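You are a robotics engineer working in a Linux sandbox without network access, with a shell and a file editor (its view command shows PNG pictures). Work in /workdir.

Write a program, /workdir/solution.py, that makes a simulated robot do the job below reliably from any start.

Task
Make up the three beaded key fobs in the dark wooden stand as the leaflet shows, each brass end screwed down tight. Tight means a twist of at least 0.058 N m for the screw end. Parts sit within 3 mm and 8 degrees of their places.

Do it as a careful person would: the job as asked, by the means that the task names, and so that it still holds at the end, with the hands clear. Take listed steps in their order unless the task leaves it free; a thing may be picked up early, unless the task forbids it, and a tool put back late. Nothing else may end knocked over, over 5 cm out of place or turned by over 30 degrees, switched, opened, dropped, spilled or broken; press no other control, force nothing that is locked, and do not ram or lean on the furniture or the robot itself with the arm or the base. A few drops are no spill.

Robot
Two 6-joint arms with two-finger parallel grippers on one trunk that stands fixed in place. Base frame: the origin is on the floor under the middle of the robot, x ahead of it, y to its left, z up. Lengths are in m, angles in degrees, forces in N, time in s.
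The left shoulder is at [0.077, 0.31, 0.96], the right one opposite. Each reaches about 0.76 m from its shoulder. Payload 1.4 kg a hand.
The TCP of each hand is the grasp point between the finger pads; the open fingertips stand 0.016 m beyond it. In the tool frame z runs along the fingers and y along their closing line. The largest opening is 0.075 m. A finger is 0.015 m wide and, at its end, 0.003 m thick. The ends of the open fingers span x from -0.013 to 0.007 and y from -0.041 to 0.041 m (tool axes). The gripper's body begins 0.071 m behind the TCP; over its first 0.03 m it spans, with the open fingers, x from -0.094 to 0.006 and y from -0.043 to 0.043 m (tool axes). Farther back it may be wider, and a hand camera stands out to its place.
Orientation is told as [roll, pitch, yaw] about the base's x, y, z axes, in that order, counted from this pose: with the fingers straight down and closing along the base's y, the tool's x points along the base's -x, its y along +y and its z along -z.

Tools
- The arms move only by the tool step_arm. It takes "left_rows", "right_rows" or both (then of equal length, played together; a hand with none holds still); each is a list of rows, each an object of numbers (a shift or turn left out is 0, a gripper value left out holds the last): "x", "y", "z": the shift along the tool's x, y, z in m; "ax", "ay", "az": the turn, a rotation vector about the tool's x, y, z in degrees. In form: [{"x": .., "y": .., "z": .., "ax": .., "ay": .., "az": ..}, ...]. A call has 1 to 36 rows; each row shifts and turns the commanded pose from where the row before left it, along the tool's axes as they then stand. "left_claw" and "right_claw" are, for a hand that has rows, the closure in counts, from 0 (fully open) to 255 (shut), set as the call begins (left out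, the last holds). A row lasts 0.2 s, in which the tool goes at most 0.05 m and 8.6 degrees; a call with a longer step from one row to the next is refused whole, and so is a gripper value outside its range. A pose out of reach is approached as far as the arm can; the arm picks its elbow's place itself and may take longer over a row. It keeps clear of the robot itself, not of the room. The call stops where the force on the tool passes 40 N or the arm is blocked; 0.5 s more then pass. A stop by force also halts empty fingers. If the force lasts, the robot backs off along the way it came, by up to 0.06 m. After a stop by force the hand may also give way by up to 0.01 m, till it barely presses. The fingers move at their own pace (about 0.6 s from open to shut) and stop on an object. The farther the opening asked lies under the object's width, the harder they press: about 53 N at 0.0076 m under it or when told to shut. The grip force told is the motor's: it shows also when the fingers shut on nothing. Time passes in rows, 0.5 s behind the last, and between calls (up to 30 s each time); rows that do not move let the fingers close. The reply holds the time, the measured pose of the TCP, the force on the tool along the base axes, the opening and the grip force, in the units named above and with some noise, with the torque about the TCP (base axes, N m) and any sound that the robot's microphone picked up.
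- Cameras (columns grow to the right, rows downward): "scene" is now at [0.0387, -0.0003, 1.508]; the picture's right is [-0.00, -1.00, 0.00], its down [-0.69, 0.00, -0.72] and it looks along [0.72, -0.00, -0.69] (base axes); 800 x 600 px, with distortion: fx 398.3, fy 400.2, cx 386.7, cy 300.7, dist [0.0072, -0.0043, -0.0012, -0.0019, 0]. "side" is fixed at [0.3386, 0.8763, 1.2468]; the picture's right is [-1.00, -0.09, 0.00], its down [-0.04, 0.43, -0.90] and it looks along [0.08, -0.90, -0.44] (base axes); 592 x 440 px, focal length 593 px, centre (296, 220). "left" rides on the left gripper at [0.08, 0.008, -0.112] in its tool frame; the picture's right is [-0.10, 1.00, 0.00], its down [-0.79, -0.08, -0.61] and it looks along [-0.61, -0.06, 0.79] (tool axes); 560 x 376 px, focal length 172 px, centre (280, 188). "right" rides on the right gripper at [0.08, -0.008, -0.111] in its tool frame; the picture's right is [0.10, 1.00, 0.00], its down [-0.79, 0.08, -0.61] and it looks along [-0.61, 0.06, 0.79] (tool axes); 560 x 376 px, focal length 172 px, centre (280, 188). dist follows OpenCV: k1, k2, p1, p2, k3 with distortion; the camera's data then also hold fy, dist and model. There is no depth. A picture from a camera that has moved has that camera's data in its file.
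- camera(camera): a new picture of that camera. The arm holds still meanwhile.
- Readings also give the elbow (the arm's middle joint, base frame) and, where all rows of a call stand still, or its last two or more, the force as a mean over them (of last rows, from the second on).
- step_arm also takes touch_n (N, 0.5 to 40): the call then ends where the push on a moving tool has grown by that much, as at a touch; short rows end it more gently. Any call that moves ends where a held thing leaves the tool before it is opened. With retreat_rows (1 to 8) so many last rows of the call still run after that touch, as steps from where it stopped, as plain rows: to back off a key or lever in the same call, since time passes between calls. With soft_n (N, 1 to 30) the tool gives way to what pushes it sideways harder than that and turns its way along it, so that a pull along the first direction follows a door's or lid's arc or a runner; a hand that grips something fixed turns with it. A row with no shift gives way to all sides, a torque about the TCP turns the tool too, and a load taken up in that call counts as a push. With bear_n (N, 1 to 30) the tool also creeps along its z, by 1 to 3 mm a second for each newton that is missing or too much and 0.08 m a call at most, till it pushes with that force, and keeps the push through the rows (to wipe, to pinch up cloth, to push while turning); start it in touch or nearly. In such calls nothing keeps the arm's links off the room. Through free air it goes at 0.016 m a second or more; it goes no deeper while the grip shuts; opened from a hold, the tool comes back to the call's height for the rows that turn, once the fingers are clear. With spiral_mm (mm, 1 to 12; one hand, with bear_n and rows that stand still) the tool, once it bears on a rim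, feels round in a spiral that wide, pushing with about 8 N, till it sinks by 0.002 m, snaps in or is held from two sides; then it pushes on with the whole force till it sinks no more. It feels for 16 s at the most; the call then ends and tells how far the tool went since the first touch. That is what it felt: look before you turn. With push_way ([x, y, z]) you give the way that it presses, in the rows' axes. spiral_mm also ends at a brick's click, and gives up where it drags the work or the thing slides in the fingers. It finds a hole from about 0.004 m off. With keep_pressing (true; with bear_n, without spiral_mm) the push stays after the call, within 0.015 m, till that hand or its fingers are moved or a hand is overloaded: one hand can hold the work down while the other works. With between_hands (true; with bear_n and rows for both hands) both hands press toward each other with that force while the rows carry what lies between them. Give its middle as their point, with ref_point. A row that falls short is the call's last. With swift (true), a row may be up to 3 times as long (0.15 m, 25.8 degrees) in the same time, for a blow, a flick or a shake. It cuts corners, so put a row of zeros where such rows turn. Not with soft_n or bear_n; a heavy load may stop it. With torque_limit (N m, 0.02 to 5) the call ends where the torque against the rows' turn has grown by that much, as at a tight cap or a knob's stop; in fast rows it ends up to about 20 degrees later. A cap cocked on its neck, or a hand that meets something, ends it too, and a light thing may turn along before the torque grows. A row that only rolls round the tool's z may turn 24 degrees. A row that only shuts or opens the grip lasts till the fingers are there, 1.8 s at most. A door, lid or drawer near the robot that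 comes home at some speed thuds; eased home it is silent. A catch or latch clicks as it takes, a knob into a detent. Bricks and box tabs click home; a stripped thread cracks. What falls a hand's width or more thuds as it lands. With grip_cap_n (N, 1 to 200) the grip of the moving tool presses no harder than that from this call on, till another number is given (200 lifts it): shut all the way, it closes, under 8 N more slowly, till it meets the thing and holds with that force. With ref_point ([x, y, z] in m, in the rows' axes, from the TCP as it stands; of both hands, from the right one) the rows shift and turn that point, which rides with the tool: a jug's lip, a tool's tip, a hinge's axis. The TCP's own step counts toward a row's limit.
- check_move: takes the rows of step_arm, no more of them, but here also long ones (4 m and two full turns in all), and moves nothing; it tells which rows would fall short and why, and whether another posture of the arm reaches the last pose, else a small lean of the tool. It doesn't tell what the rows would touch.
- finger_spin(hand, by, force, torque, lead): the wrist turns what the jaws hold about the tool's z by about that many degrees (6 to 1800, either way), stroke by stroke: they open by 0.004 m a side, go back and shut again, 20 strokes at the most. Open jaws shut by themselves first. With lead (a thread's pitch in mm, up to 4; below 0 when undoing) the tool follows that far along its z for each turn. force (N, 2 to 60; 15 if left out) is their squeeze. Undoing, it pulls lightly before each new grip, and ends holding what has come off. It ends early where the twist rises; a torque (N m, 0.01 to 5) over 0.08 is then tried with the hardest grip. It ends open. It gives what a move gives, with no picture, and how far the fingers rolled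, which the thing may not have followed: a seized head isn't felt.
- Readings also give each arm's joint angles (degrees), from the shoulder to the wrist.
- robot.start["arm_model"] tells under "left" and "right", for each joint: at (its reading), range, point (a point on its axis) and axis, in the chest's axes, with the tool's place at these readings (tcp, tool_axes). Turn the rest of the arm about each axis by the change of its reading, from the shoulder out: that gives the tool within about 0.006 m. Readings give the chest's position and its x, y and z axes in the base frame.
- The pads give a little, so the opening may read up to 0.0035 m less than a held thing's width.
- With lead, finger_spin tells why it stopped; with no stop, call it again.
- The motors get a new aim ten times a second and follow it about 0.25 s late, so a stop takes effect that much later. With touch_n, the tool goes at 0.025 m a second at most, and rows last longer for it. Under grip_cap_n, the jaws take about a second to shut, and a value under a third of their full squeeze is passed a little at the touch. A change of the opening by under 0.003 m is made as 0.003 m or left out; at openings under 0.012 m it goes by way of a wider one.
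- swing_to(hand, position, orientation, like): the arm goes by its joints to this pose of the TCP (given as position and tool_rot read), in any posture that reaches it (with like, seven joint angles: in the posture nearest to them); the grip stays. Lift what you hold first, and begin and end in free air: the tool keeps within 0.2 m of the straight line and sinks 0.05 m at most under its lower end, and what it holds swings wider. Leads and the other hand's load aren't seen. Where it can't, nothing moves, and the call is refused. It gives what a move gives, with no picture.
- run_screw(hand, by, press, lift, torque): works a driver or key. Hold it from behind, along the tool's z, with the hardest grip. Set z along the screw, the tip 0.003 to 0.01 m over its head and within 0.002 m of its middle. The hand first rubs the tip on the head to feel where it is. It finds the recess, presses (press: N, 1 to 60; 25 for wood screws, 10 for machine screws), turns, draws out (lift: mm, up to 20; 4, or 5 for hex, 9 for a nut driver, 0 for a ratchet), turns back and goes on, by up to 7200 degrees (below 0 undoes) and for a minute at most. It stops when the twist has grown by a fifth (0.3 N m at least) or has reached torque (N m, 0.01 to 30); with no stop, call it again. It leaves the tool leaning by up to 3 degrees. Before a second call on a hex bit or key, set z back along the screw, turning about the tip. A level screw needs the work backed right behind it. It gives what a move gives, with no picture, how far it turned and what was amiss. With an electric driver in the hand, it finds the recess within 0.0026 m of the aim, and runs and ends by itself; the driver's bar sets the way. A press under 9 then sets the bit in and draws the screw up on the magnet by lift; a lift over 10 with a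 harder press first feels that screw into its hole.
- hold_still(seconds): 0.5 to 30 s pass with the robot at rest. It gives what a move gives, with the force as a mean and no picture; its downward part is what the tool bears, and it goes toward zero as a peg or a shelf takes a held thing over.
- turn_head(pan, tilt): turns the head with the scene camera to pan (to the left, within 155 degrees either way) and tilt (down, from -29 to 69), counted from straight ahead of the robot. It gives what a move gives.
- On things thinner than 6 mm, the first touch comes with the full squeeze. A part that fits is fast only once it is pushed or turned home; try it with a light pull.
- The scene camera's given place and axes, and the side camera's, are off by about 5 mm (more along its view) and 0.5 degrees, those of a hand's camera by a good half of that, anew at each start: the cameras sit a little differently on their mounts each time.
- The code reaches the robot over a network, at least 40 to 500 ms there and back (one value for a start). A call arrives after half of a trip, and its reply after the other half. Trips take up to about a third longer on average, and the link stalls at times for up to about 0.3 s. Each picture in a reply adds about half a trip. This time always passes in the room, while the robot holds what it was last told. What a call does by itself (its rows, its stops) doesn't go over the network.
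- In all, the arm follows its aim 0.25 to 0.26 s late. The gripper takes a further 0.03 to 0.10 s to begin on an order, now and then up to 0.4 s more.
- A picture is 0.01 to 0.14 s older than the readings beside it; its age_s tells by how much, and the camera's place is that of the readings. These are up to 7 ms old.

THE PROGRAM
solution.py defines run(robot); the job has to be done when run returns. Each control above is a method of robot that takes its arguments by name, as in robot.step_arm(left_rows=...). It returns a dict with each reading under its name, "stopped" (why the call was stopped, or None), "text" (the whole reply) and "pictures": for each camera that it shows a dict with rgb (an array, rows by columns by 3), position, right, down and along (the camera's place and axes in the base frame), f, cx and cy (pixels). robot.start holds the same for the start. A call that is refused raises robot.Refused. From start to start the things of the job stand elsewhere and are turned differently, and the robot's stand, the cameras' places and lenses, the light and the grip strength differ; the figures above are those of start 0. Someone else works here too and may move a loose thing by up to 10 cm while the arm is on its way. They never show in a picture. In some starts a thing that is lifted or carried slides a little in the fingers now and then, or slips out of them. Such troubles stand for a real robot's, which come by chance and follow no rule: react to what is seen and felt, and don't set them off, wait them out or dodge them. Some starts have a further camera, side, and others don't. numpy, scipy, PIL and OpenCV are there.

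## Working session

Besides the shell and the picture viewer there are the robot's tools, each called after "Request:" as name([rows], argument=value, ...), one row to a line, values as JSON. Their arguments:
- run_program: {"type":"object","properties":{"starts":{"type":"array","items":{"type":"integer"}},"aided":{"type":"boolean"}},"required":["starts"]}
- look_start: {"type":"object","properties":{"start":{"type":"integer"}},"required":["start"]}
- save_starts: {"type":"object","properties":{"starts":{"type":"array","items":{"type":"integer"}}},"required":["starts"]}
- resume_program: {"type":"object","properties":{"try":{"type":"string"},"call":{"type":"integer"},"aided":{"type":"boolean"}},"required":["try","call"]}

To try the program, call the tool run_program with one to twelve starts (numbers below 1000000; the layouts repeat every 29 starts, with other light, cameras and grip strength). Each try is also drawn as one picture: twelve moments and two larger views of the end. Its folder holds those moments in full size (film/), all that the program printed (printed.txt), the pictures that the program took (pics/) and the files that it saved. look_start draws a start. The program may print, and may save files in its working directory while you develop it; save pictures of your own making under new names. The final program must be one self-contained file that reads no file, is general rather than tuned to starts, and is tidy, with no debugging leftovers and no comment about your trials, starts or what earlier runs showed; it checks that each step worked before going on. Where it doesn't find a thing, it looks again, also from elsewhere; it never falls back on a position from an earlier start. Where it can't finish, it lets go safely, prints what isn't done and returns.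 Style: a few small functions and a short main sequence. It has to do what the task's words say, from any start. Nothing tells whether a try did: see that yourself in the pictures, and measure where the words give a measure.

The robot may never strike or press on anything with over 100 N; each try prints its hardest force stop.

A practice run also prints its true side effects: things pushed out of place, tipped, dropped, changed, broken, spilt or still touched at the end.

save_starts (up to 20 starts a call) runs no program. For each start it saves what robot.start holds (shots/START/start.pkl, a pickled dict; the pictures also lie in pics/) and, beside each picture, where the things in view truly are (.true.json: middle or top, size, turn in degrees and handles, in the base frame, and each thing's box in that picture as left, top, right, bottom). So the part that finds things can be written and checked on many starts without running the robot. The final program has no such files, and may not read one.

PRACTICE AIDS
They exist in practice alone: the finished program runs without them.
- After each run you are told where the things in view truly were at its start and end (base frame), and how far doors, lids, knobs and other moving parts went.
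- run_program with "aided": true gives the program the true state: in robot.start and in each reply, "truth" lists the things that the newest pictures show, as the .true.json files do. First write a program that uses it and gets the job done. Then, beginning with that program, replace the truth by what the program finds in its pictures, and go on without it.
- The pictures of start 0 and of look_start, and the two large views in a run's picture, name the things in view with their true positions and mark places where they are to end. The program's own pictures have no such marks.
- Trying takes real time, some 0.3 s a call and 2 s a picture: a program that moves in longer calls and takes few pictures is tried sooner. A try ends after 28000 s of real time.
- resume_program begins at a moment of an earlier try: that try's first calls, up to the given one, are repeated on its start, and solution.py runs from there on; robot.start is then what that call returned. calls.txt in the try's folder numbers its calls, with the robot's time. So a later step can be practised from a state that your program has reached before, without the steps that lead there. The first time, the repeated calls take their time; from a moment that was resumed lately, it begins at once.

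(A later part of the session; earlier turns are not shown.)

Request:
run_program(starts=[140,141,142,143,144,145,146,147,148,149,150,151], aided=false)

```text
start 140: the program ran to its end; ended at 2176 s after 1212 calls; force stops 0; side effects: none; picture: runs/047_start140/film.png
truly, at the start (base frame, m): bead bar middle [0.435, -0.013, 0.789], turned -69.0 degrees; bead bar middle [0.453, -0.06, 0.789], turned -69.0 degrees; bead bar middle [0.47, -0.107, 0.789], turned -69.0 degrees; black disc bead middle [0.479, 0.237, 0.749], turned 80.0 degrees; orange barrel bead middle [0.388, -0.29, 0.751], turned 90.0 degrees; white disc bead middle [0.44, -0.336, 0.749], turned 90.0 degrees; orange barrel bead middle [0.389, -0.34, 0.751], turned 90.0 degrees; black disc bead middle [0.432, 0.242, 0.749], turned 80.0 degrees; blue barrel bead middle [0.435, -0.292, 0.751], turned 90.0 degrees; white barrel bead middle [0.47, 0.186, 0.751], turned 80.0 degrees; red barrel bead middle [0.424, 0.196, 0.751], turned 80.0 degrees; blue barrel bead middle [0.536, -0.287, 0.751], turned 90.0 degrees; green barrel bead middle [0.372, 0.202, 0.751], turned 80.0 degrees; yellow barrel bead middle [0.531, -0.339, 0.751], turned 90.0 degrees; brown barrel bead middle [0.53, 0.23, 0.751], turned 80.0 degrees; green barrel bead middle [0.483, -0.288, 0.751], turned 90.0 degrees
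truly, at the end (base frame, m): bead bar middle [0.55, 0.035, 0.793], turned -93.0 degrees; bead bar middle [0.55, -0.04, 0.793], turned -94.0 degrees; bead bar middle [0.55, -0.115, 0.793], turned -94.0 degrees; black disc bead middle [0.55, 0.035, 0.776], turned 56.0 degrees; orange barrel bead middle [0.55, 0.035, 0.788], turned 120.0 degrees; white disc bead middle [0.551, 0.035, 0.801], turned 101.0 degrees; orange barrel bead middle [0.55, 0.035, 0.813], turned 124.0 degrees; black disc bead middle [0.551, 0.035, 0.826], turned 53.0 degrees; blue barrel bead middle [0.549, -0.039, 0.823], turned 103.0 degrees; white barrel bead middle [0.55, -0.039, 0.793], turned 48.0 degrees; red barrel bead middle [0.549, -0.039, 0.808], turned 34.0 degrees; blue barrel bead middle [0.55, -0.04, 0.778], turned 108.0 degrees; green barrel bead middle [0.55, -0.115, 0.823], turned 32.0 degrees; yellow barrel bead middle [0.55, -0.115, 0.793], turned 106.0 degrees; brown barrel bead middle [0.55, -0.115, 0.808], turned 53.0 degrees; green barrel bead middle [0.549, -0.115, 0.778], turned 101.0 degrees

start 141: the program ran to its end; ended at 2194 s after 1289 calls; force stops 0; side effects: none; picture: runs/047_start141/film.png
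truly, at the start (base frame, m): bead bar middle [0.494, -0.003, 0.789], turned -71.0 degrees; bead bar middle [0.51, -0.051, 0.789], turned -71.0 degrees; bead bar middle [0.526, -0.098, 0.789], turned -71.0 degrees; black disc bead middle [0.546, 0.257, 0.749], turned 71.0 degrees; orange barrel bead middle [0.457, -0.271, 0.751], turned 62.0 degrees; white disc bead middle [0.482, -0.335, 0.749], turned 62.0 degrees; orange barrel bead middle [0.435, -0.316, 0.751], turned 62.0 degrees; black disc bead middle [0.5, 0.269, 0.749], turned 71.0 degrees; blue barrel bead middle [0.497, -0.295, 0.751], turned 62.0 degrees; white barrel bead middle [0.529, 0.208, 0.751], turned 71.0 degrees; red barrel bead middle [0.485, 0.225, 0.751], turned 71.0 degrees; blue barrel bead middle [0.59, -0.336, 0.751], turned 62.0 degrees; green barrel bead middle [0.435, 0.238, 0.751], turned 71.0 degrees; yellow barrel bead middle [0.562, -0.38, 0.751], turned 62.0 degrees; brown barrel bead middle [0.595, 0.242, 0.751], turned 71.0 degrees; green barrel bead middle [0.542, -0.313, 0.751], turned 62.0 degrees
truly, at the end (base frame, m): bead bar middle [0.6, 0.035, 0.793], turned -94.0 degrees; bead bar middle [0.6, -0.04, 0.793], turned -94.0 degrees; bead bar middle [0.6, -0.115, 0.793], turned -94.0 degrees; black disc bead middle [0.6, 0.036, 0.776], turned 47.0 degrees; orange barrel bead middle [0.6, 0.036, 0.813], turned 78.0 degrees; white disc bead middle [0.599, 0.036, 0.801], turned 85.0 degrees; orange barrel bead middle [0.599, 0.036, 0.788], turned 93.0 degrees; black disc bead middle [0.6, 0.036, 0.826], turned -39.0 degrees; blue barrel bead middle [0.6, -0.04, 0.823], turned 80.0 degrees; white barrel bead middle [0.6, -0.04, 0.793], turned 45.0 degrees; red barrel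 bead middle [0.6, -0.04, 0.808], turned 41.0 degrees; blue barrel bead middle [0.601, -0.04, 0.778], turned 86.0 degrees; green barrel bead middle [0.6, -0.115, 0.823], turned -74.0 degrees; yellow barrel bead middle [0.6, -0.115, 0.793], turned 84.0 degrees; brown barrel bead middle [0.6, -0.115, 0.808], turned 7.0 degrees; green barrel bead middle [0.599, -0.115, 0.778], turned 69.0 degrees

start 142: the program ran to its end; ended at 2240 s after 1319 calls; force stops 0; side effects: none; picture: runs/047_start142/film.png
truly, at the start (base frame, m): bead bar middle [0.48, -0.04, 0.789], turned -77.0 degrees; bead bar middle [0.491, -0.088, 0.789], turned -77.0 degrees; bead bar middle [0.503, -0.137, 0.789], turned -77.0 degrees; black disc bead middle [0.527, 0.231, 0.749], turned 110.0 degrees; orange barrel bead middle [0.465, -0.274, 0.751], turned 61.0 degrees; white disc bead middle [0.488, -0.339, 0.749], turned 61.0 degrees; orange barrel bead middle [0.442, -0.318, 0.751], turned 61.0 degrees; black disc bead middle [0.483, 0.211, 0.749], turned 110.0 degrees; blue barrel bead middle [0.505, -0.299, 0.751], turned 61.0 degrees; white barrel bead middle [0.545, 0.183, 0.751], turned 110.0 degrees; red barrel bead middle [0.5, 0.168, 0.751], turned 110.0 degrees; blue barrel bead middle [0.596, -0.342, 0.751], turned 61.0 degrees; green barrel bead middle [0.453, 0.146, 0.751], turned 110.0 degrees; yellow barrel bead middle [0.567, -0.386, 0.751], turned 61.0 degrees; brown barrel bead middle [0.574, 0.251, 0.751], turned 110.0 degrees; green barrel bead middle [0.549, -0.318, 0.751], turned 61.0 degrees
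truly, at the end (base frame, m): bead bar middle [0.6, -0.015, 0.793], turned -94.0 degrees; bead bar middle [0.6, -0.09, 0.793], turned -94.0 degrees; bead bar middle [0.6, -0.165, 0.793], turned -94.0 degrees; black disc bead middle [0.6, -0.015, 0.776], turned 111.0 degrees; orange barrel bead middle [0.6, -0.014, 0.813], turned 84.0 degrees; white disc bead middle [0.6, -0.014, 0.801], turned 91.0 degrees; orange barrel bead middle [0.6, -0.015, 0.788], turned 91.0 degrees; black disc bead middle [0.6, -0.014, 0.826], turned 81.0 degrees; blue barrel bead middle [0.599, -0.09, 0.823], turned 28.0 degrees; white barrel bead middle [0.6, -0.09, 0.793], turned 34.0 degrees; red barrel bead middle [0.6, -0.09, 0.808], turned 49.0 degrees; blue barrel bead middle [0.6, -0.09, 0.778], turned 70.0 degrees; green barrel bead middle [0.6, -0.166, 0.823], turned 29.0 degrees; yellow barrel bead middle [0.6, -0.165, 0.793], turned 66.0 degrees; brown barrel bead middle [0.6, -0.166, 0.808], turned 20.0 degrees; green barrel bead middle [0.599, -0.165, 0.778], turned 58.0 degrees
bead 1 of fob 1: no disc is where it was seen
bead 2 of fob 2: that is no white barrel bead

start 143: the program ran to its end; ended at 1928 s after 1227 calls; force stops 0; side effects: none; picture: runs/047_start143/film.png
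truly, at the start (base frame, m): bead bar middle [0.373, 0.039, 0.789], turned -73.0 degrees; bead bar middle [0.388, -0.008, 0.789], turned -73.0 degrees; bead bar middle [0.403, -0.056, 0.789], turned -73.0 degrees; black disc bead middle [0.52, 0.219, 0.749], turned 91.0 degrees; orange barrel bead middle [0.466, -0.296, 0.751], turned 102.0 degrees; white disc bead middle [0.527, -0.33, 0.749], turned 102.0 degrees; orange barrel bead middle [0.479, -0.344, 0.751], turned 102.0 degrees; black disc bead middle [0.472, 0.214, 0.749], turned 91.0 degrees; blue barrel bead middle [0.513, -0.289, 0.751], turned 102.0 degrees; white barrel bead middle [0.521, 0.167, 0.751], turned 91.0 degrees; red barrel bead middle [0.474, 0.168, 0.751], turned 91.0 degrees; blue barrel bead middle [0.611, -0.262, 0.751], turned 102.0 degrees; green barrel bead middle [0.422, 0.163, 0.751], turned 91.0 degrees; yellow barrel bead middle [0.617, -0.314, 0.751], turned 102.0 degrees; brown barrel bead middle [0.571, 0.222, 0.751], turned 91.0 degrees; green barrel bead middle [0.559, -0.274, 0.751], turned 102.0 degrees
truly, at the end (base frame, m): bead bar middle [0.55, 0.035, 0.793], turned -94.0 degrees; bead bar middle [0.55, -0.04, 0.793], turned -94.0 degrees; bead bar middle [0.55, -0.115, 0.793], turned -94.0 degrees; black disc bead middle [0.551, 0.035, 0.776], turned 65.0 degrees; orange barrel bead middle [0.55, 0.035, 0.788], turned 130.0 degrees; white disc bead middle [0.55, 0.035, 0.801], turned 159.0 degrees; orange barrel bead middle [0.55, 0.035, 0.813], turned 135.0 degrees; black disc bead middle [0.55, 0.035, 0.826], turned 66.0 degrees; blue barrel bead middle [0.551, -0.04, 0.823], turned 129.0 degrees; white barrel bead middle [0.55, -0.041, 0.793], turned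 68.0 degrees; red barrel bead middle [0.551, -0.04, 0.808], turned 52.0 degrees; blue barrel bead middle [0.551, -0.041, 0.778], turned 123.0 degrees; green barrel bead middle [0.551, -0.115, 0.823], turned 49.0 degrees; yellow barrel bead middle [0.55, -0.115, 0.793], turned 117.0 degrees; brown barrel bead middle [0.55, -0.115, 0.808], turned 59.0 degrees; green barrel bead middle [0.551, -0.115, 0.778], turned 117.0 degrees

start 144: the program ran to its end; ended at 1959 s after 1340 calls; force stops 0; side effects: none; picture: runs/047_start144/film.png
truly, at the start (base frame, m): bead bar middle [0.493, -0.045, 0.789], turned -95.0 degrees; bead bar middle [0.489, -0.095, 0.789], turned -95.0 degrees; bead bar middle [0.484, -0.145, 0.789], turned -95.0 degrees; black disc bead middle [0.524, 0.243, 0.749], turned 95.0 degrees; orange barrel bead middle [0.405, -0.349, 0.751], turned 93.0 degrees; white disc bead middle [0.46, -0.392, 0.749], turned 93.0 degrees; orange barrel bead middle [0.41, -0.399, 0.751], turned 93.0 degrees; black disc bead middle [0.477, 0.235, 0.749], turned 95.0 degrees; blue barrel bead middle [0.452, -0.349, 0.751], turned 93.0 degrees; white barrel bead middle [0.529, 0.191, 0.751], turned 95.0 degrees; red barrel bead middle [0.482, 0.189, 0.751], turned 95.0 degrees; blue barrel bead middle [0.553, -0.337, 0.751], turned 93.0 degrees; green barrel bead middle [0.431, 0.18, 0.751], turned 95.0 degrees; yellow barrel bead middle [0.552, -0.389, 0.751], turned 93.0 degrees; brown barrel bead middle [0.575, 0.25, 0.751], turned 95.0 degrees; green barrel bead middle [0.5, -0.342, 0.751], turned 93.0 degrees
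truly, at the end (base frame, m): bead bar middle [0.55, -0.165, 0.793], turned -94.0 degrees; bead bar middle [0.55, -0.015, 0.793], turned -94.0 degrees; bead bar middle [0.55, -0.09, 0.793], turned -94.0 degrees; black disc bead middle [0.55, -0.015, 0.776], turned 67.0 degrees; orange barrel bead middle [0.551, -0.015, 0.788], turned 126.0 degrees; white disc bead middle [0.55, -0.015, 0.801], turned 150.0 degrees; orange barrel bead middle [0.55, -0.015, 0.813], turned 132.0 degrees; black disc bead middle [0.551, -0.015, 0.826], turned 77.0 degrees; blue barrel bead middle [0.551, -0.09, 0.823], turned 117.0 degrees; white barrel bead middle [0.55, -0.09, 0.793], turned 66.0 degrees; red barrel bead middle [0.55, -0.09, 0.808], turned 65.0 degrees; blue barrel bead middle [0.551, -0.09, 0.778], turned 117.0 degrees; green barrel bead middle [0.549, -0.165, 0.823], turned 49.0 degrees; yellow barrel bead middle [0.549, -0.165, 0.793], turned 118.0 degrees; brown barrel bead middle [0.549, -0.165, 0.808], turned 28.0 degrees; green barrel bead middle [0.549, -0.165, 0.778], turned 112.0 degrees

start 145: the program ran to its end; ended at 1982 s after 1359 calls; force stops 3, the hardest at 40 N; side effects: none; picture: runs/047_start145/film.png
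truly, at the start (base frame, m): bead bar middle [0.472, 0.06, 0.789], turned -85.0 degrees; bead bar middle [0.476, 0.01, 0.789], turned -85.0 degrees; bead bar middle [0.481, -0.04, 0.789], turned -85.0 degrees; black disc bead middle [0.557, 0.319, 0.749], turned 65.0 degrees; orange barrel bead middle [0.449, -0.261, 0.751], turned 111.0 degrees; white disc bead middle [0.514, -0.284, 0.749], turned 111.0 degrees; orange barrel bead middle [0.469, -0.307, 0.751], turned 111.0 degrees; black disc bead middle [0.513, 0.336, 0.749], turned 65.0 degrees; blue barrel bead middle [0.494, -0.246, 0.751], turned 111.0 degrees; white barrel bead middle [0.535, 0.273, 0.751], turned 65.0 degrees; red barrel bead middle [0.493, 0.294, 0.751], turned 65.0 degrees; blue barrel bead middle [0.586, -0.203, 0.751], turned 111.0 degrees; green barrel bead middle [0.445, 0.312, 0.751], turned 65.0 degrees; yellow barrel bead middle [0.601, -0.253, 0.751], turned 111.0 degrees; brown barrel bead middle [0.605, 0.3, 0.751], turned 65.0 degrees; green barrel bead middle [0.537, -0.224, 0.751], turned 111.0 degrees
truly, at the end (base frame, m): bead bar middle [0.6, 0.086, 0.793], turned -94.0 degrees; bead bar middle [0.6, -0.065, 0.793], turned -90.0 degrees; bead bar middle [0.6, 0.01, 0.793], turned -94.0 degrees; black disc bead middle [0.6, 0.085, 0.776], turned 27.0 degrees; orange barrel bead middle [0.6, 0.086, 0.788], turned 133.0 degrees; white disc bead middle [0.6, 0.086, 0.801], turned 97.0 degrees; orange barrel bead middle [0.6, 0.086, 0.813], turned 141.0 degrees; black disc bead middle [0.6, 0.085, 0.826], turned 29.0 degrees; blue barrel bead middle [0.6, 0.01, 0.823], turned 132.0 degrees; white barrel bead middle [0.601, 0.01, 0.793], turned 35.0 degrees; red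 barrel bead middle [0.601, 0.01, 0.808], turned 28.0 degrees; blue barrel bead middle [0.6, 0.01, 0.778], turned 124.0 degrees; green barrel bead middle [0.601, -0.065, 0.823], turned 29.0 degrees; yellow barrel bead middle [0.6, -0.065, 0.793], turned 129.0 degrees; brown barrel bead middle [0.6, -0.065, 0.808], turned 17.0 degrees; green barrel bead middle [0.6, -0.065, 0.778], turned 123.0 degrees
brass end 2: stopped in row 3 (right hand): the force on the tool passed its limit at 40 N (the readings are from after the stop); the commanded pose is now the measured one
brass end 2: no end is where it was seen
brass end 2: stopped in row 3 (right hand): the force on the tool passed its limit at 40 N (the readings are from after the stop); the commanded pose is now the measured one
brass end 2: no end is where it was seen
brass end 3: no end is where it was seen
brass end 3: no end is where it was seen
brass end 3: the fingers did not close on the end
brass end 3: the fingers did not close on the end
brass end 3: no end is where it was seen
brass end 3: the fingers did not close on the end
brass end 3: two looks at the end do not agree
brass end 3: two looks at the end do not agree
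brass end 3: two looks at the end do not agree
Giving up, as brass end 3 keeps going wrong. Not done: brass end 3, tightening brass end 3

start 146: the program ran to its end; ended at 2325 s after 1348 calls; force stops 0; side effects: none; picture: runs/047_start146/film.png
truly, at the start (base frame, m): bead bar middle [0.505, -0.128, 0.789], turned -64.0 degrees; bead bar middle [0.527, -0.173, 0.789], turned -64.0 degrees; bead bar middle [0.55, -0.218, 0.789], turned -64.0 degrees; black disc bead middle [0.611, 0.14, 0.749], turned 76.0 degrees; orange barrel bead middle [0.488, -0.444, 0.751], turned 115.0 degrees; white disc bead middle [0.555, -0.463, 0.749], turned 115.0 degrees; orange barrel bead middle [0.511, -0.488, 0.751], turned 115.0 degrees; black disc bead middle [0.564, 0.148, 0.749], turned 76.0 degrees; blue barrel bead middle [0.532, -0.426, 0.751], turned 115.0 degrees; white barrel bead middle [0.598, 0.09, 0.751], turned 76.0 degrees; red barrel bead middle [0.553, 0.103, 0.751], turned 76.0 degrees; blue barrel bead middle [0.621, -0.378, 0.751], turned 115.0 degrees; green barrel bead middle [0.502, 0.111, 0.751], turned 76.0 degrees; yellow barrel bead middle [0.639, -0.427, 0.751], turned 115.0 degrees; brown barrel bead middle [0.661, 0.129, 0.751], turned 76.0 degrees; green barrel bead middle [0.574, -0.402, 0.751], turned 115.0 degrees
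truly, at the end (base frame, m): bead bar middle [0.65, -0.065, 0.793], turned -94.0 degrees; bead bar middle [0.65, -0.139, 0.793], turned -94.0 degrees; bead bar middle [0.65, -0.215, 0.793], turned -94.0 degrees; black disc bead middle [0.65, -0.065, 0.826], turned 41.0 degrees; orange barrel bead middle [0.65, -0.065, 0.788], turned 150.0 degrees; white disc bead middle [0.65, -0.065, 0.801], turned 167.0 degrees; orange barrel bead middle [0.65, -0.065, 0.813], turned 159.0 degrees; black disc bead middle [0.651, -0.065, 0.776], turned 50.0 degrees; blue barrel bead middle [0.65, -0.139, 0.823], turned 46.0 degrees; white barrel bead middle [0.65, -0.14, 0.793], turned 43.0 degrees; red barrel bead middle [0.65, -0.14, 0.808], turned 43.0 degrees; blue barrel bead middle [0.651, -0.14, 0.778], turned 126.0 degrees; green barrel bead middle [0.65, -0.215, 0.823], turned 34.0 degrees; yellow barrel bead middle [0.65, -0.215, 0.793], turned 127.0 degrees; brown barrel bead middle [0.65, -0.215, 0.808], turned 24.0 degrees; green barrel bead middle [0.65, -0.215, 0.778], turned 127.0 degrees

start 147: the program ran to its end; ended at 2073 s after 1332 calls; force stops 0; side effects: none; picture: runs/047_start147/film.png
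truly, at the start (base frame, m): bead bar middle [0.455, 0.033, 0.789], turned -89.0 degrees; bead bar middle [0.456, -0.017, 0.789], turned -89.0 degrees; bead bar middle [0.458, -0.067, 0.789], turned -89.0 degrees; black disc bead middle [0.568, 0.224, 0.749], turned 77.0 degrees; orange barrel bead middle [0.465, -0.265, 0.751], turned 77.0 degrees; white disc bead middle [0.505, -0.322, 0.749], turned 77.0 degrees; orange barrel bead middle [0.455, -0.314, 0.751], turned 77.0 degrees; black disc bead middle [0.521, 0.231, 0.749], turned 77.0 degrees; blue barrel bead middle [0.51, -0.278, 0.751], turned 77.0 degrees; white barrel bead middle [0.556, 0.174, 0.751], turned 77.0 degrees; red barrel bead middle [0.511, 0.186, 0.751], turned 77.0 degrees; blue barrel bead middle [0.61, -0.296, 0.751], turned 77.0 degrees; green barrel bead middle [0.459, 0.194, 0.751], turned 77.0 degrees; yellow barrel bead middle [0.594, -0.345, 0.751], turned 77.0 degrees; brown barrel bead middle [0.618, 0.215, 0.751], turned 77.0 degrees; green barrel bead middle [0.558, -0.285, 0.751], turned 77.0 degrees
truly, at the end (base frame, m): bead bar middle [0.6, -0.165, 0.793], turned -94.0 degrees; bead bar middle [0.6, -0.09, 0.793], turned -94.0 degrees; bead bar middle [0.6, -0.015, 0.793], turned -94.0 degrees; black disc bead middle [0.6, -0.015, 0.776], turned 51.0 degrees; orange barrel bead middle [0.601, -0.015, 0.788], turned 138.0 degrees; white disc bead middle [0.6, -0.015, 0.801], turned 109.0 degrees; orange barrel bead middle [0.6, -0.015, 0.813], turned 107.0 degrees; black disc bead middle [0.6, -0.015, 0.826], turned 55.0 degrees; blue barrel bead middle [0.601, -0.09, 0.823], turned 97.0 degrees; white barrel bead middle [0.601, -0.09, 0.793], turned 51.0 degrees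; red barrel bead middle [0.601, -0.09, 0.808], turned 21.0 degrees; blue barrel bead middle [0.601, -0.09, 0.778], turned 97.0 degrees; green barrel bead middle [0.6, -0.165, 0.823], turned 2.0 degrees; yellow barrel bead middle [0.6, -0.165, 0.793], turned 79.0 degrees; brown barrel bead middle [0.6, -0.165, 0.808], turned -3.0 degrees; green barrel bead middle [0.6, -0.165, 0.778], turned 78.0 degrees
bead 2 of fob 1: no barrel is where it was seen

start 148: the program ran to its end; ended at 2019 s after 1311 calls; force stops 0; side effects: none; picture: runs/047_start148/film.png
truly, at the start (base frame, m): bead bar middle [0.502, 0.095, 0.789], turned -93.0 degrees; bead bar middle [0.5, 0.045, 0.789], turned -93.0 degrees; bead bar middle [0.498, -0.005, 0.789], turned -93.0 degrees; black disc bead middle [0.552, 0.315, 0.749], turned 78.0 degrees; orange barrel bead middle [0.442, -0.23, 0.751], turned 73.0 degrees; white disc bead middle [0.478, -0.288, 0.749], turned 73.0 degrees; orange barrel bead middle [0.429, -0.278, 0.751], turned 73.0 degrees; black disc bead middle [0.505, 0.322, 0.749], turned 78.0 degrees; blue barrel bead middle [0.486, -0.246, 0.751], turned 73.0 degrees; white barrel bead middle [0.541, 0.265, 0.751], turned 78.0 degrees; red barrel bead middle [0.496, 0.276, 0.751], turned 78.0 degrees; blue barrel bead middle [0.585, -0.269, 0.751], turned 73.0 degrees; green barrel bead middle [0.444, 0.283, 0.751], turned 78.0 degrees; yellow barrel bead middle [0.566, -0.317, 0.751], turned 73.0 degrees; brown barrel bead middle [0.603, 0.307, 0.751], turned 78.0 degrees; green barrel bead middle [0.533, -0.255, 0.751], turned 73.0 degrees
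truly, at the end (base frame, m): bead bar middle [0.6, 0.086, 0.793], turned -94.0 degrees; bead bar middle [0.6, 0.01, 0.793], turned -94.0 degrees; bead bar middle [0.6, -0.065, 0.793], turned -94.0 degrees; black disc bead middle [0.6, 0.086, 0.776], turned 47.0 degrees; orange barrel bead middle [0.6, 0.086, 0.788], turned 97.0 degrees; white disc bead middle [0.599, 0.086, 0.801], turned 106.0 degrees; orange barrel bead middle [0.6, 0.086, 0.813], turned 108.0 degrees; black disc bead middle [0.6, 0.086, 0.826], turned 54.0 degrees; blue barrel bead middle [0.601, 0.01, 0.823], turned 93.0 degrees; white barrel bead middle [0.601, 0.01, 0.793], turned 48.0 degrees; red barrel bead middle [0.601, 0.01, 0.808], turned 48.0 degrees; blue barrel bead middle [0.6, 0.01, 0.778], turned 107.0 degrees; green barrel bead middle [0.6, -0.066, 0.823], turned 45.0 degrees; yellow barrel bead middle [0.6, -0.065, 0.793], turned 99.0 degrees; brown barrel bead middle [0.6, -0.065, 0.808], turned 15.0 degrees; green barrel bead middle [0.601, -0.066, 0.778], turned 87.0 degrees

start 149: the program ran to its end; ended at 2262 s after 1302 calls; force stops 0; side effects: none; picture: runs/047_start149/film.png
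truly, at the start (base frame, m): bead bar middle [0.508, 0.083, 0.789], turned -89.0 degrees; bead bar middle [0.51, 0.033, 0.789], turned -89.0 degrees; bead bar middle [0.511, -0.017, 0.789], turned -89.0 degrees; black disc bead middle [0.574, 0.238, 0.749], turned 85.0 degrees; orange barrel bead middle [0.443, -0.336, 0.751], turned 117.0 degrees; white disc bead middle [0.511, -0.352, 0.749], turned 117.0 degrees; orange barrel bead middle [0.468, -0.379, 0.751], turned 117.0 degrees; black disc bead middle [0.527, 0.239, 0.749], turned 85.0 degrees; blue barrel bead middle [0.487, -0.316, 0.751], turned 117.0 degrees; white barrel bead middle [0.569, 0.187, 0.751], turned 85.0 degrees; red barrel bead middle [0.522, 0.193, 0.751], turned 85.0 degrees; blue barrel bead middle [0.573, -0.264, 0.751], turned 117.0 degrees; green barrel bead middle [0.471, 0.194, 0.751], turned 85.0 degrees; yellow barrel bead middle [0.593, -0.312, 0.751], turned 117.0 degrees; brown barrel bead middle [0.625, 0.235, 0.751], turned 85.0 degrees; green barrel bead middle [0.527, -0.29, 0.751], turned 117.0 degrees
truly, at the end (base frame, m): bead bar middle [0.6, 0.035, 0.793], turned -94.0 degrees; bead bar middle [0.6, -0.115, 0.793], turned -94.0 degrees; bead bar middle [0.6, -0.04, 0.793], turned -94.0 degrees; black disc bead middle [0.6, 0.035, 0.776], turned 58.0 degrees; orange barrel bead middle [0.6, 0.035, 0.788], turned 146.0 degrees; white disc bead middle [0.6, 0.035, 0.801], turned 168.0 degrees; orange barrel bead middle [0.6, 0.036, 0.813], turned 148.0 degrees; black disc bead middle [0.6, 0.036, 0.826], turned 60.0 degrees; blue barrel bead middle [0.601, -0.041, 0.823], turned 138.0 degrees; white barrel bead middle [0.6, -0.04, 0.793], turned 65.0 degrees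; red barrel bead middle [0.601, -0.04, 0.808], turned 48.0 degrees; blue barrel bead middle [0.601, -0.04, 0.778], turned 132.0 degrees; green barrel bead middle [0.601, -0.115, 0.823], turned 46.0 degrees; yellow barrel bead middle [0.601, -0.115, 0.793], turned 131.0 degrees; brown barrel bead middle [0.6, -0.115, 0.808], turned 24.0 degrees; green barrel bead middle [0.6, -0.115, 0.778], turned 129.0 degrees
bead 1 of fob 3: no barrel is where it was seen

start 150: the program ran to its end; ended at 1864 s after 1289 calls; force stops 0; side effects: none; picture: runs/047_start150/film.png
truly, at the start (base frame, m): bead bar middle [0.434, 0.002, 0.789], turned -95.0 degrees; bead bar middle [0.429, -0.048, 0.789], turned -95.0 degrees; bead bar middle [0.425, -0.098, 0.789], turned -95.0 degrees; black disc bead middle [0.542, 0.327, 0.749], turned 113.0 degrees; orange barrel bead middle [0.389, -0.279, 0.751], turned 111.0 degrees; white disc bead middle [0.454, -0.303, 0.749], turned 111.0 degrees; orange barrel bead middle [0.409, -0.325, 0.751], turned 111.0 degrees; black disc bead middle [0.499, 0.304, 0.749], turned 113.0 degrees; blue barrel bead middle [0.434, -0.265, 0.751], turned 111.0 degrees; white barrel bead middle [0.562, 0.279, 0.751], turned 113.0 degrees; red barrel bead middle [0.518, 0.262, 0.751], turned 113.0 degrees; blue barrel bead middle [0.525, -0.222, 0.751], turned 111.0 degrees; green barrel bead middle [0.472, 0.238, 0.751], turned 113.0 degrees; yellow barrel bead middle [0.54, -0.272, 0.751], turned 111.0 degrees; brown barrel bead middle [0.588, 0.349, 0.751], turned 113.0 degrees; green barrel bead middle [0.476, -0.243, 0.751], turned 111.0 degrees
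truly, at the end (base frame, m): bead bar middle [0.55, 0.085, 0.793], turned -94.0 degrees; bead bar middle [0.55, 0.01, 0.793], turned -94.0 degrees; bead bar middle [0.55, -0.065, 0.793], turned -94.0 degrees; black disc bead middle [0.55, 0.084, 0.826], turned 73.0 degrees; orange barrel bead middle [0.549, 0.084, 0.788], turned 132.0 degrees; white disc bead middle [0.55, 0.084, 0.801], turned 155.0 degrees; orange barrel bead middle [0.55, 0.084, 0.813], turned 145.0 degrees; black disc bead middle [0.55, 0.085, 0.776], turned 82.0 degrees; blue barrel bead middle [0.55, 0.01, 0.823], turned 131.0 degrees; white barrel bead middle [0.55, 0.009, 0.793], turned 80.0 degrees; red barrel bead middle [0.55, 0.01, 0.808], turned 87.0 degrees; blue barrel bead middle [0.55, 0.009, 0.778], turned 126.0 degrees; green barrel bead middle [0.55, -0.065, 0.823], turned 85.0 degrees; yellow barrel bead middle [0.55, -0.066, 0.793], turned 124.0 degrees; brown barrel bead middle [0.55, -0.065, 0.808], turned 65.0 degrees; green barrel bead middle [0.55, -0.065, 0.778], turned 125.0 degrees

start 151: the program ran to its end; ended at 2021 s after 1296 calls; force stops 0; side effects: none; picture: runs/047_start151/film.png
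truly, at the start (base frame, m): bead bar middle [0.536, -0.062, 0.789], turned -87.0 degrees; bead bar middle [0.538, -0.112, 0.789], turned -87.0 degrees; bead bar middle [0.541, -0.162, 0.789], turned -87.0 degrees; black disc bead middle [0.525, 0.275, 0.749], turned 102.0 degrees; orange barrel bead middle [0.476, -0.288, 0.751], turned 70.0 degrees; white disc bead middle [0.509, -0.349, 0.749], turned 70.0 degrees; orange barrel bead middle [0.461, -0.336, 0.751], turned 70.0 degrees; black disc bead middle [0.479, 0.262, 0.749], turned 102.0 degrees; blue barrel bead middle [0.52, -0.307, 0.751], turned 70.0 degrees; white barrel bead middle [0.536, 0.225, 0.751], turned 102.0 degrees; red barrel bead middle [0.49, 0.217, 0.751], turned 102.0 degrees; blue barrel bead middle [0.617, -0.335, 0.751], turned 70.0 degrees; green barrel bead middle [0.44, 0.202, 0.751], turned 102.0 degrees; yellow barrel bead middle [0.595, -0.382, 0.751], turned 70.0 degrees; brown barrel bead middle [0.575, 0.289, 0.751], turned 102.0 degrees; green barrel bead middle [0.566, -0.318, 0.751], turned 70.0 degrees
truly, at the end (base frame, m): bead bar middle [0.6, 0.035, 0.793], turned -94.0 degrees; bead bar middle [0.6, -0.115, 0.793], turned -94.0 degrees; bead bar middle [0.6, -0.04, 0.793], turned -94.0 degrees; black disc bead middle [0.6, 0.035, 0.776], turned 76.0 degrees; orange barrel bead middle [0.6, 0.035, 0.813], turned 90.0 degrees; white disc bead middle [0.6, 0.035, 0.801], turned 92.0 degrees; orange barrel bead middle [0.6, 0.035, 0.788], turned 98.0 degrees; black disc bead middle [0.6, 0.035, 0.826], turned 78.0 degrees; blue barrel bead middle [0.6, -0.04, 0.823], turned 89.0 degrees; white barrel bead middle [0.6, -0.04, 0.793], turned 80.0 degrees; red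 barrel bead middle [0.6, -0.04, 0.808], turned 86.0 degrees; blue barrel bead middle [0.6, -0.041, 0.778], turned 95.0 degrees; green barrel bead middle [0.601, -0.115, 0.823], turned 62.0 degrees; yellow barrel bead middle [0.601, -0.115, 0.793], turned 92.0 degrees; brown barrel bead middle [0.601, -0.115, 0.808], turned 29.0 degrees; green barrel bead middle [0.601, -0.114, 0.778], turned 81.0 degrees
bead 1 of fob 1: no disc is where it was seen
```

```bash
cd /workdir && ls runs/047_start145 && cat runs/047_start145/printed.txt | cut -c1-200; head -3 runs/047_start145/calls.txt; grep -n -i "stop\|force" runs/047_start145/calls.txt | head; ls runs/047_start145/pics | tail -80 | tr '\n' ' '
```

```text
calls.txt
film
film.png
pics
printed.txt
solution.py
brass end 2: stopped in row 3 (right hand): the force on the tool passed its limit at 40 N (the readings are from after the stop); the commanded pose is now the measured one
brass end 2: no end is where it was seen
brass end 2: stopped in row 3 (right hand): the force on the tool passed its limit at 40 N (the readings are from after the stop); the commanded pose is now the measured one
brass end 2: no end is where it was seen
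brass end 3: no end is where it was seen
brass end 3: no end is where it was seen
brass end 3: the fingers did not close on the end
brass end 3: the fingers did not close on the end
brass end 3: no end is where it was seen
brass end 3: the fingers did not close on the end
brass end 3: two looks at the end do not agree
brass end 3: two looks at the end do not agree
brass end 3: two looks at the end do not agree
Giving up, as brass end 3 keeps going wrong. Not done: brass end 3, tightening brass end 3
1 2.3 s step_arm
2 4.9 s step_arm
3 6.0 s turn_head
795_left.json 795_left.png 796_left.json 796_left.png 797_left.json 797_left.png 801_left.json 801_left.png 802_left.json 802_left.png 804_left.json 804_left.png 805_left.json 805_left.png 818_left.json 818_left.png 823_scene.json 823_scene.png 826_left.json 826_left.png 827_left.json 827_left.png 829_left.json 829_left.png 830_left.json 830_left.png 839_left.json 839_left.png 840_left.json 840_left.png 844_left.json 844_left.png 846_left.json 846_left.png 859_left.json 859_left.png 864_scene.json 864_scene.png 867_left.json 867_left.png 869_left.json 869_left.png 876_left.json 876_left.png 877_left.json 877_left.png 878_left.json 878_left.png 879_left.json 879_left.png 883_left.json 883_left.png 884_left.json 884_left.png 885_left.json 885_left.png 886_left.json 886_left.png 888_left.json 888_left.png 889_left.json 889_left.png 893_left.json 893_left.png 894_left.json 894_left.png 896_left.json 896_left.png 897_left.json 897_left.png 915_left.json 915_left.png 925_left.json 925_left.png 926_left.json 926_left.png 928_left.json 928_left.png 929_left.json 929_left.png 
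```

View /workdir/runs/047_start145/film.png

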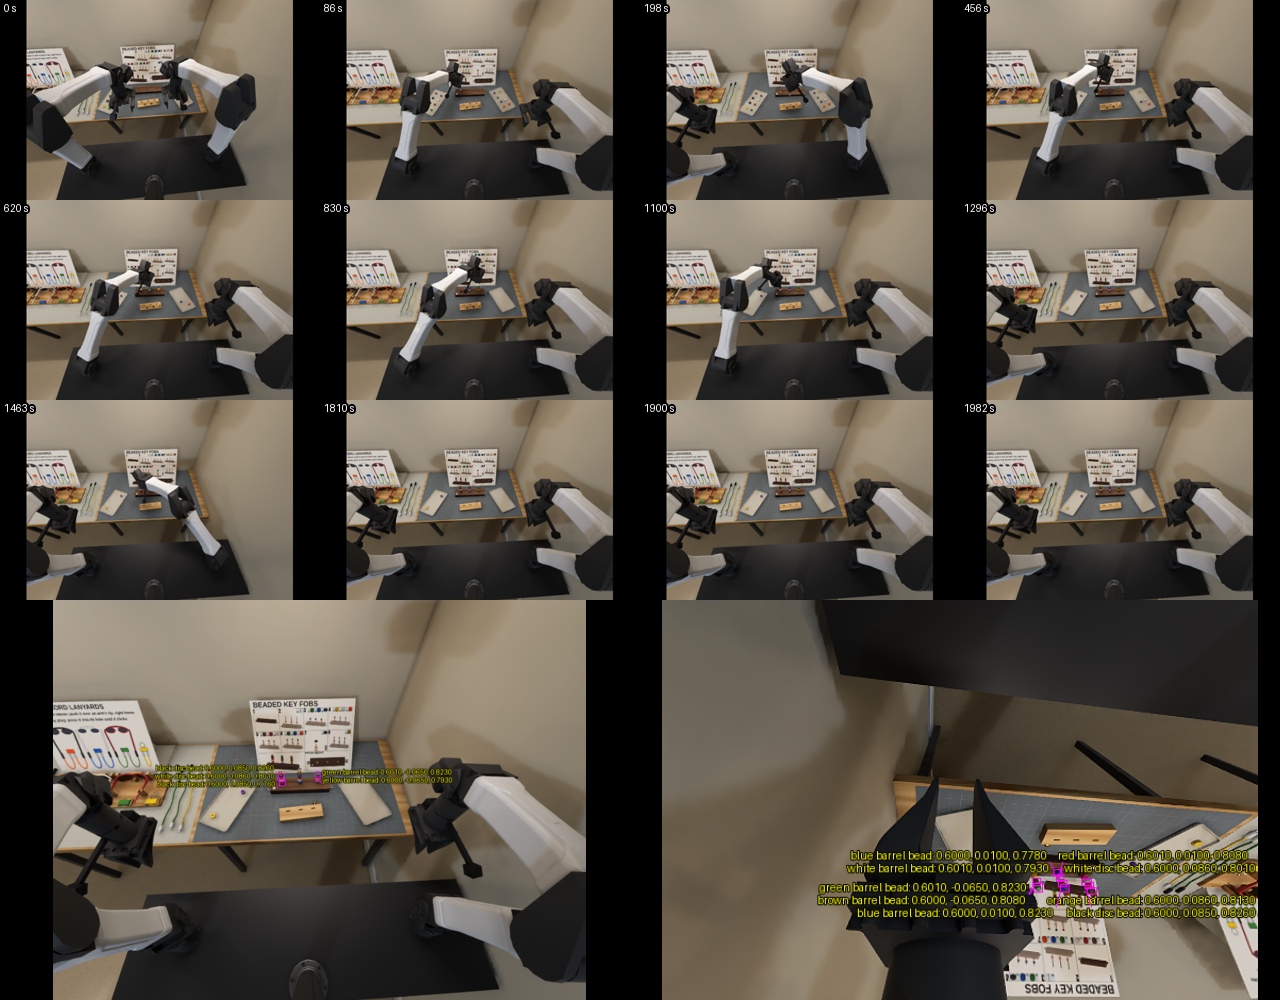

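```bash
cd /workdir && cat src/e_bench.py; sed -n 1,60p src/a_geometry.py
```

```text
# ---------------------------------------------------------------- the bench

class Bench:
    """The robot and what it knows of the table."""

    def __init__(self, robot):
        self.robot, self.origin, self.stand = robot, np.zeros(2), None
        self.arms, self.anchored = [Arm(self, 'right'), Arm(self, 'left')], []
        self.scene, self.holder, self.beads, self.ends, self.tried, self.failures = None, None, [], [], [], 0
        self.sockets, self.slots, self.stacks, self.screwed = list(BAR_SOCKETS), [], [[], [], []], [0.0, 0.0, 0.0]

    def look_over(self, pan, tilt):
        for arm in self.arms:
            arm.park()
        self.robot.turn_head(pan=pan, tilt=tilt)
        self.scene = View(self.robot.camera(camera='scene')['pictures']['scene'])

    def settle_in(self):
        """Finds the stand and ties both arms to it."""
        for pose in HEAD_POSES:
            if self.stand is None:
                self.look_over(*pose)
                self.stand = find_stand([self.scene], (0.58, -0.05), (0.2, 0.25))
        check(self.stand is not None, 'the stand is not to be seen')
        self.slots = [np.r_[self.stand + (0, y), STAND_TOP] for y in SLOT_Y]
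        for arm in self.arms:
            if arm not in self.anchored:
                self.anchor(arm, arm.calibrate())
                arm.park()

    def anchor(self, arm, views):
        """Picks, of the grid's like squares, the one that puts the stand where the scene camera saw it."""
        seen = find_stand(views, self.stand, (0.06, 0.06))
        check(seen is not None, "the stand does not show in the hand's pictures")
        shift = self.stand - seen
        if self.anchored:
            shift = np.round(shift / MAT_PITCH) * MAT_PITCH
        else:
            self.origin = self.origin + shift
        note('anchor', arm.name, (self.stand - seen) * 1000, shift * 1000)  # DEBUG
        arm.shift_frame(np.r_[shift, 0])
        self.anchored.append(arm)

    def survey(self):
        """Finds the loose things anew, with the head turned another way after each failed try."""
        self.look_over(*HEAD_POSES[self.failures % len(HEAD_POSES)])
        self.holder = find_holder(self.scene, self.stand) or self.holder
        check(self.holder is not None, 'the holder is not to be seen')
        self.beads = self.find_beads()
        self.ends = [np.r_[blob.foot[:2], HOLDER_TOP]
                     for blob in find_blobs(self.scene, self.stand, HOLDER_TOP + 0.007, stand_out)
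                     if self.over_holder(blob.foot, 0.003) and blob.colour[1] - blob.ground[1] < -0.27]
        record_scene(self)  # DEBUG

    def on_holder(self, place, z):
        middle, yaw = self.holder
        return np.r_[middle, z] + turn(EZ * np.radians(yaw)) @ np.r_[place, 0]

    def over_holder(self, point, margin):
        local = turn(-EZ * np.radians(self.holder[1])) @ (point - self.on_holder((0, 0), 0))
        return np.all(np.abs(local[:2]) < HOLDER_SIZE / 2 + margin)

    def tries_at(self, foot):
        """The headings from which a part at that place has been tried in this step."""
        return np.array([heading_of(plan.first) for plan in self.tried if np.linalg.norm(foot - plan.source) < 0.015])

    def tip(self, fob):
        return self.slots[fob] + (BAR.height - TAB) * EZ

    def seat(self, fob, level):
        """Where the foot of the bead with that number belongs; the bar counts as the first part."""
        return self.slots[fob] + (COLLAR + sum(shape.height for shape in self.stacks[fob][1:level])) * EZ

    def is_bead(self, blob):
        """Whether a blob is coloured like a bead and lies on a tray or the mat, off the holder and the leaflet."""
        away = blob.foot[:2] - self.stand
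        return (not self.over_holder(blob.foot, (0.012, 0.008))
                and blob.ground[0] < 0.24 and away[0] < (-0.035 if abs(away[1]) < 0.15 else 0.16)
                and colour_miss(blob.colour, colour_name(blob.colour)) < 3.5)

    def find_beads(self):
        """The beads that stand out from their ground, and those that, beside a bolder one, show only by their bore."""
        beads = list(filter(self.is_bead, find_blobs(self.scene, self.stand, 0.751, stand_out)))
        for blob in filter(self.is_bead, find_blobs(self.scene, self.stand, 0.757, bore_depth)):
            known = [colour_name(bead.colour) for bead in beads if np.linalg.norm(bead.foot - blob.foot) < 0.016]
            if colour_name(blob.colour) not in known + ['black']:
                beads.append(blob)
        return beads

    def columns(self, spare):
        """Upright cylinders (x, y, radius, top) round all that stands about, but for what stands at spare."""
        wide = [(*self.stand + (0, y), 0.034, STAND_TOP) for y in np.linspace(-0.11, 0.11, 9)]
        wide += [(*self.on_holder((0, y), 0)[:2], 0.032, HOLDER_TOP) for y in np.linspace(-0.06, 0.06, 5)]
        thin = [(*bead.foot[:2], 0.0105, bead.foot[2] + BARREL.height) for bead in self.beads]
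        thin += [(*foot[:2], 0.009, foot[2] + END.height) for foot in self.ends]
        thin += [(*self.on_holder(socket, 0)[:2], 0.004, TRAY_Z + BAR.height) for socket in self.sockets]
        thin += [(*self.tip(fob)[:2], 0.011, self.tip(fob)[2] + 0.012) for fob in range(3) if self.stacks[fob]]
        return np.array(wide + [column for column in thin if np.linalg.norm(column[:2] - spare[:2]) > 0.015])

    def free_spots(self):
        """Places on the bare mat in front of the stand."""
        log, points = self.scene.from_above(MAT_Z, self.stand - (0.12, 0), (0.12, 0.3), 0.005)
        tints = tint(log) - mat_tint(self.scene, self.stand)
        bare = np.pad((np.abs(tints[..., 2]) < 0.3) & (np.abs(tints[..., :2]).max(2) < 0.09), 1)
        room = ndi.distance_transform_edt(bare)[1:-1, 1:-1] * 0.005
        return points[::4, ::4][room[::4, ::4] > 0.032] + 0.0005 * EZ


# ---------------------------------------------------------------- planning

TILTS, HEADINGS = np.arange(22, 53, 3.0), np.arange(-72, 73, 6.0)
Plan = collections.namedtuple('Plan', 'cost arm source first second hold')


def stretch_cost(arm, point, rot):
    """How near the arm is to the end of its reach with its grip at a point."""
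    q = arm.rough_joints(point - rot @ GRIP_POINT, rot)
    if q is None or min((q - JOINT_RANGE[:, 0]).min(), (JOINT_RANGE[:, 1] - q).min()) < 0.07 or q[2] < 0.56:
        return np.inf
    return (max(0.95 - q[2], 0) / 0.18) ** 2


def pose_cost(arm, point, heading, tilt, columns, top):
    """How awkward it is to come down on a point this way."""
    rot = aim(heading, tilt)
    cost = stretch_cost(arm, point, rot)
    if cost == np.inf:
        return cost
    balls = point + (HAND[:, :3] - GRIP_POINT) @ rot.T
    across = np.linalg.norm(balls[:, None, :2] - columns[:, :2], axis=2) - columns[:, 2]
    room = np.hypot(across.clip(0), (balls[:, 2:] - columns[:, 3]).clip(0)).min(1) - HAND[:, 3]
    room[0] = min(room[0], balls[0, 2] - HAND[0, 3] - TRAY_Z - 0.006)
    if room.min() < 0.002:
        return np.inf
    return (max(cost, stretch_cost(arm, np.r_[point[:2], top], rot)) + (((0.012 - room).clip(0) / 0.004) ** 2).sum()
            + ((heading - arm.bearing(point)) / 22) ** 2 + ((tilt - 32) / 18) ** 2)


def pose_costs(bench, arm, foot, hold, yaw=0.0):
    """The costs of all tilts and headings at a place; headings that have failed there cost more."""
    columns, point = bench.columns(foot), foot + hold * EZ
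    failed = 6 * np.exp(-((HEADINGS[:, None] + yaw - bench.tries_at(foot)) / 20) ** 2).sum(1)
    return failed + [[pose_cost(arm, point, heading + yaw, tilt, columns, TRAVEL_Z + hold) for heading in HEADINGS]
                     for tilt in TILTS]


def plan_carry(bench, arm, source, target, hold, yaw=None):
    """The tool axes to take a part with and to set it down with; with yaw, the part must turn back by that much."""
    first, second = pose_costs(bench, arm, source, hold, yaw or 0.0), pose_costs(bench, arm, target, hold)
    total = first[:, :, None] + second[:, None, :]
    if yaw is not None:
        total = np.where(np.eye(len(HEADINGS)), total, np.inf)
    tilt, start, end = np.unravel_index(total.argmin(), total.shape)
    return Plan(total.min(), arm, source, aim(HEADINGS[start] + (yaw or 0.0), TILTS[tilt]),
                aim(HEADINGS[end], TILTS[tilt]), hold)


def cheapest(plans):
    plan = min(plans, key=lambda plan: plan.cost, default=None)
    return plan if plan and plan.cost < np.inf else None


def plan_relay(bench, source, target, hold):
    """A plan to a free spot from which the other arm can go on, and that spot."""
    first, second = sorted(bench.arms, key=lambda arm: np.linalg.norm(source - shoulder(arm.side)))
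    spots = sorted(bench.free_spots(), key=lambda spot: max(np.linalg.norm(spot - shoulder(side)) for side in (1, -1)))
    options = []
    for spot in spots[:24:2]:
        plan = plan_carry(bench, first, source, spot, hold)
        options.append((plan.cost + plan_carry(bench, second, spot, target, hold).cost, plan, spot))
    return min(options, key=lambda option: option[0], default=(np.inf, None, None))


def plan_strokes(bench, arm, point, tilts, stretch):
    """The width, the tilt and the two headings of the widest easy turn about a point."""
    columns, best = bench.columns(point), (0, 0, 0, 0)
    for tilt in tilts:
        easy = [heading for heading in range(-66, 67, 3) if abs(heading - arm.bearing(point)) < 48
                and stretch_cost(arm, point, aim(heading, tilt)) <= stretch
                and pose_cost(arm, point, heading, tilt, columns, point[2] + 0.03) < 11]
        run = max(np.split(easy, np.nonzero(np.diff(easy) > 3)[0] + 1), key=len)
        if len(run) and run[-1] - run[0] > best[0]:
            best = run[-1] - run[0], tilt, run[-1], run[0]
    return best


"""Makes up three beaded key fobs: bars into the stand, beads layer by layer, brass ends screwed tight."""
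import collections
import copy
import itertools

import cv2
import numpy as np
from scipy import ndimage as ndi
from scipy.spatial.transform import Rotation

EX, EY, EZ = np.eye(3)

JOINT_RANGE = np.radians([[-148, 173], [-88, 118], [2, 175], [-88, 88], [2, 178], [-118, 118]])
JOINT_PLAY = np.radians([0.11, 0, 0, 0, 0.04, 0.04])
# Spread of an arm's errors: base turn and shift, camera shift and turn, joint offsets, gains and play.
ERROR_SPREAD = np.r_[[0.02] * 3, [0.02] * 3, [0.003] * 3, [0.006] * 3, [0.03] * 6, [0.006] * 6, [0.5] * 6]
FINGERTIP = np.array([0.0073, 0, 0.0116])
GRIP_POINT, PAD = np.array([0.0042, 0, 0.0146]), np.array([0.003, 0, 0.0125])
# Balls (x, y, z, radius; tool axes) round the camera, its bracket, the body and the half-open fingers.
HAND = np.array([[.087, 0, -.121, .022], [.05, 0, -.125, .02], [-.008, .03, -.085, .016], [-.008, -.03, -.085, .016],
                 [0, .021, .008, .004], [0, -.021, .008, .004], [-.002, .025, -.012, .008], [-.002, -.025, -.012, .008]])
OPEN, AJAR, SHUT, WIDEST_GAP = 125, 160, 255, 0.075
BEARING_LAG = 0.011

MAT_Z, TRAY_Z, HOLDER_TOP, STAND_TOP = 0.741, 0.7445, 0.7615, 0.7664
MAT_PITCH = np.array([0.02593, 0.02533])
MAT_HALF = np.array([0.24, 0.40])
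SURVEY_STEP = 0.0015
STAND_DOT = np.array([-0.018, 0.1105])
SLOT_Y = (0.075, 0.0, -0.075)
HOLDER_SIZE = np.array([0.058, 0.170])
BAR_SOCKETS = [(0.009, y) for y in (0.05, 0.0, -0.05)]
TAB, TAB_STEP, COLLAR = 0.018, 0.011, 0.004
TRAVEL_Z = 0.875
HEAD_POSES = ((-3, 56), (-3, 56), (-16, 50), (10, 50))


class Trouble(Exception):
    """A step did not work out and may be tried again."""


class Unfinished(Exception):
    """The job cannot go on."""


def check(holds, complaint):
    if not holds:
        raise Trouble(complaint)


# ---------------------------------------------------------------- geometry

def turn(vector):
    return cv2.Rodrigues(np.asarray(vector, float))[0]


def turn_of(matrix):
    return Rotation.from_matrix(matrix).as_rotvec()
```

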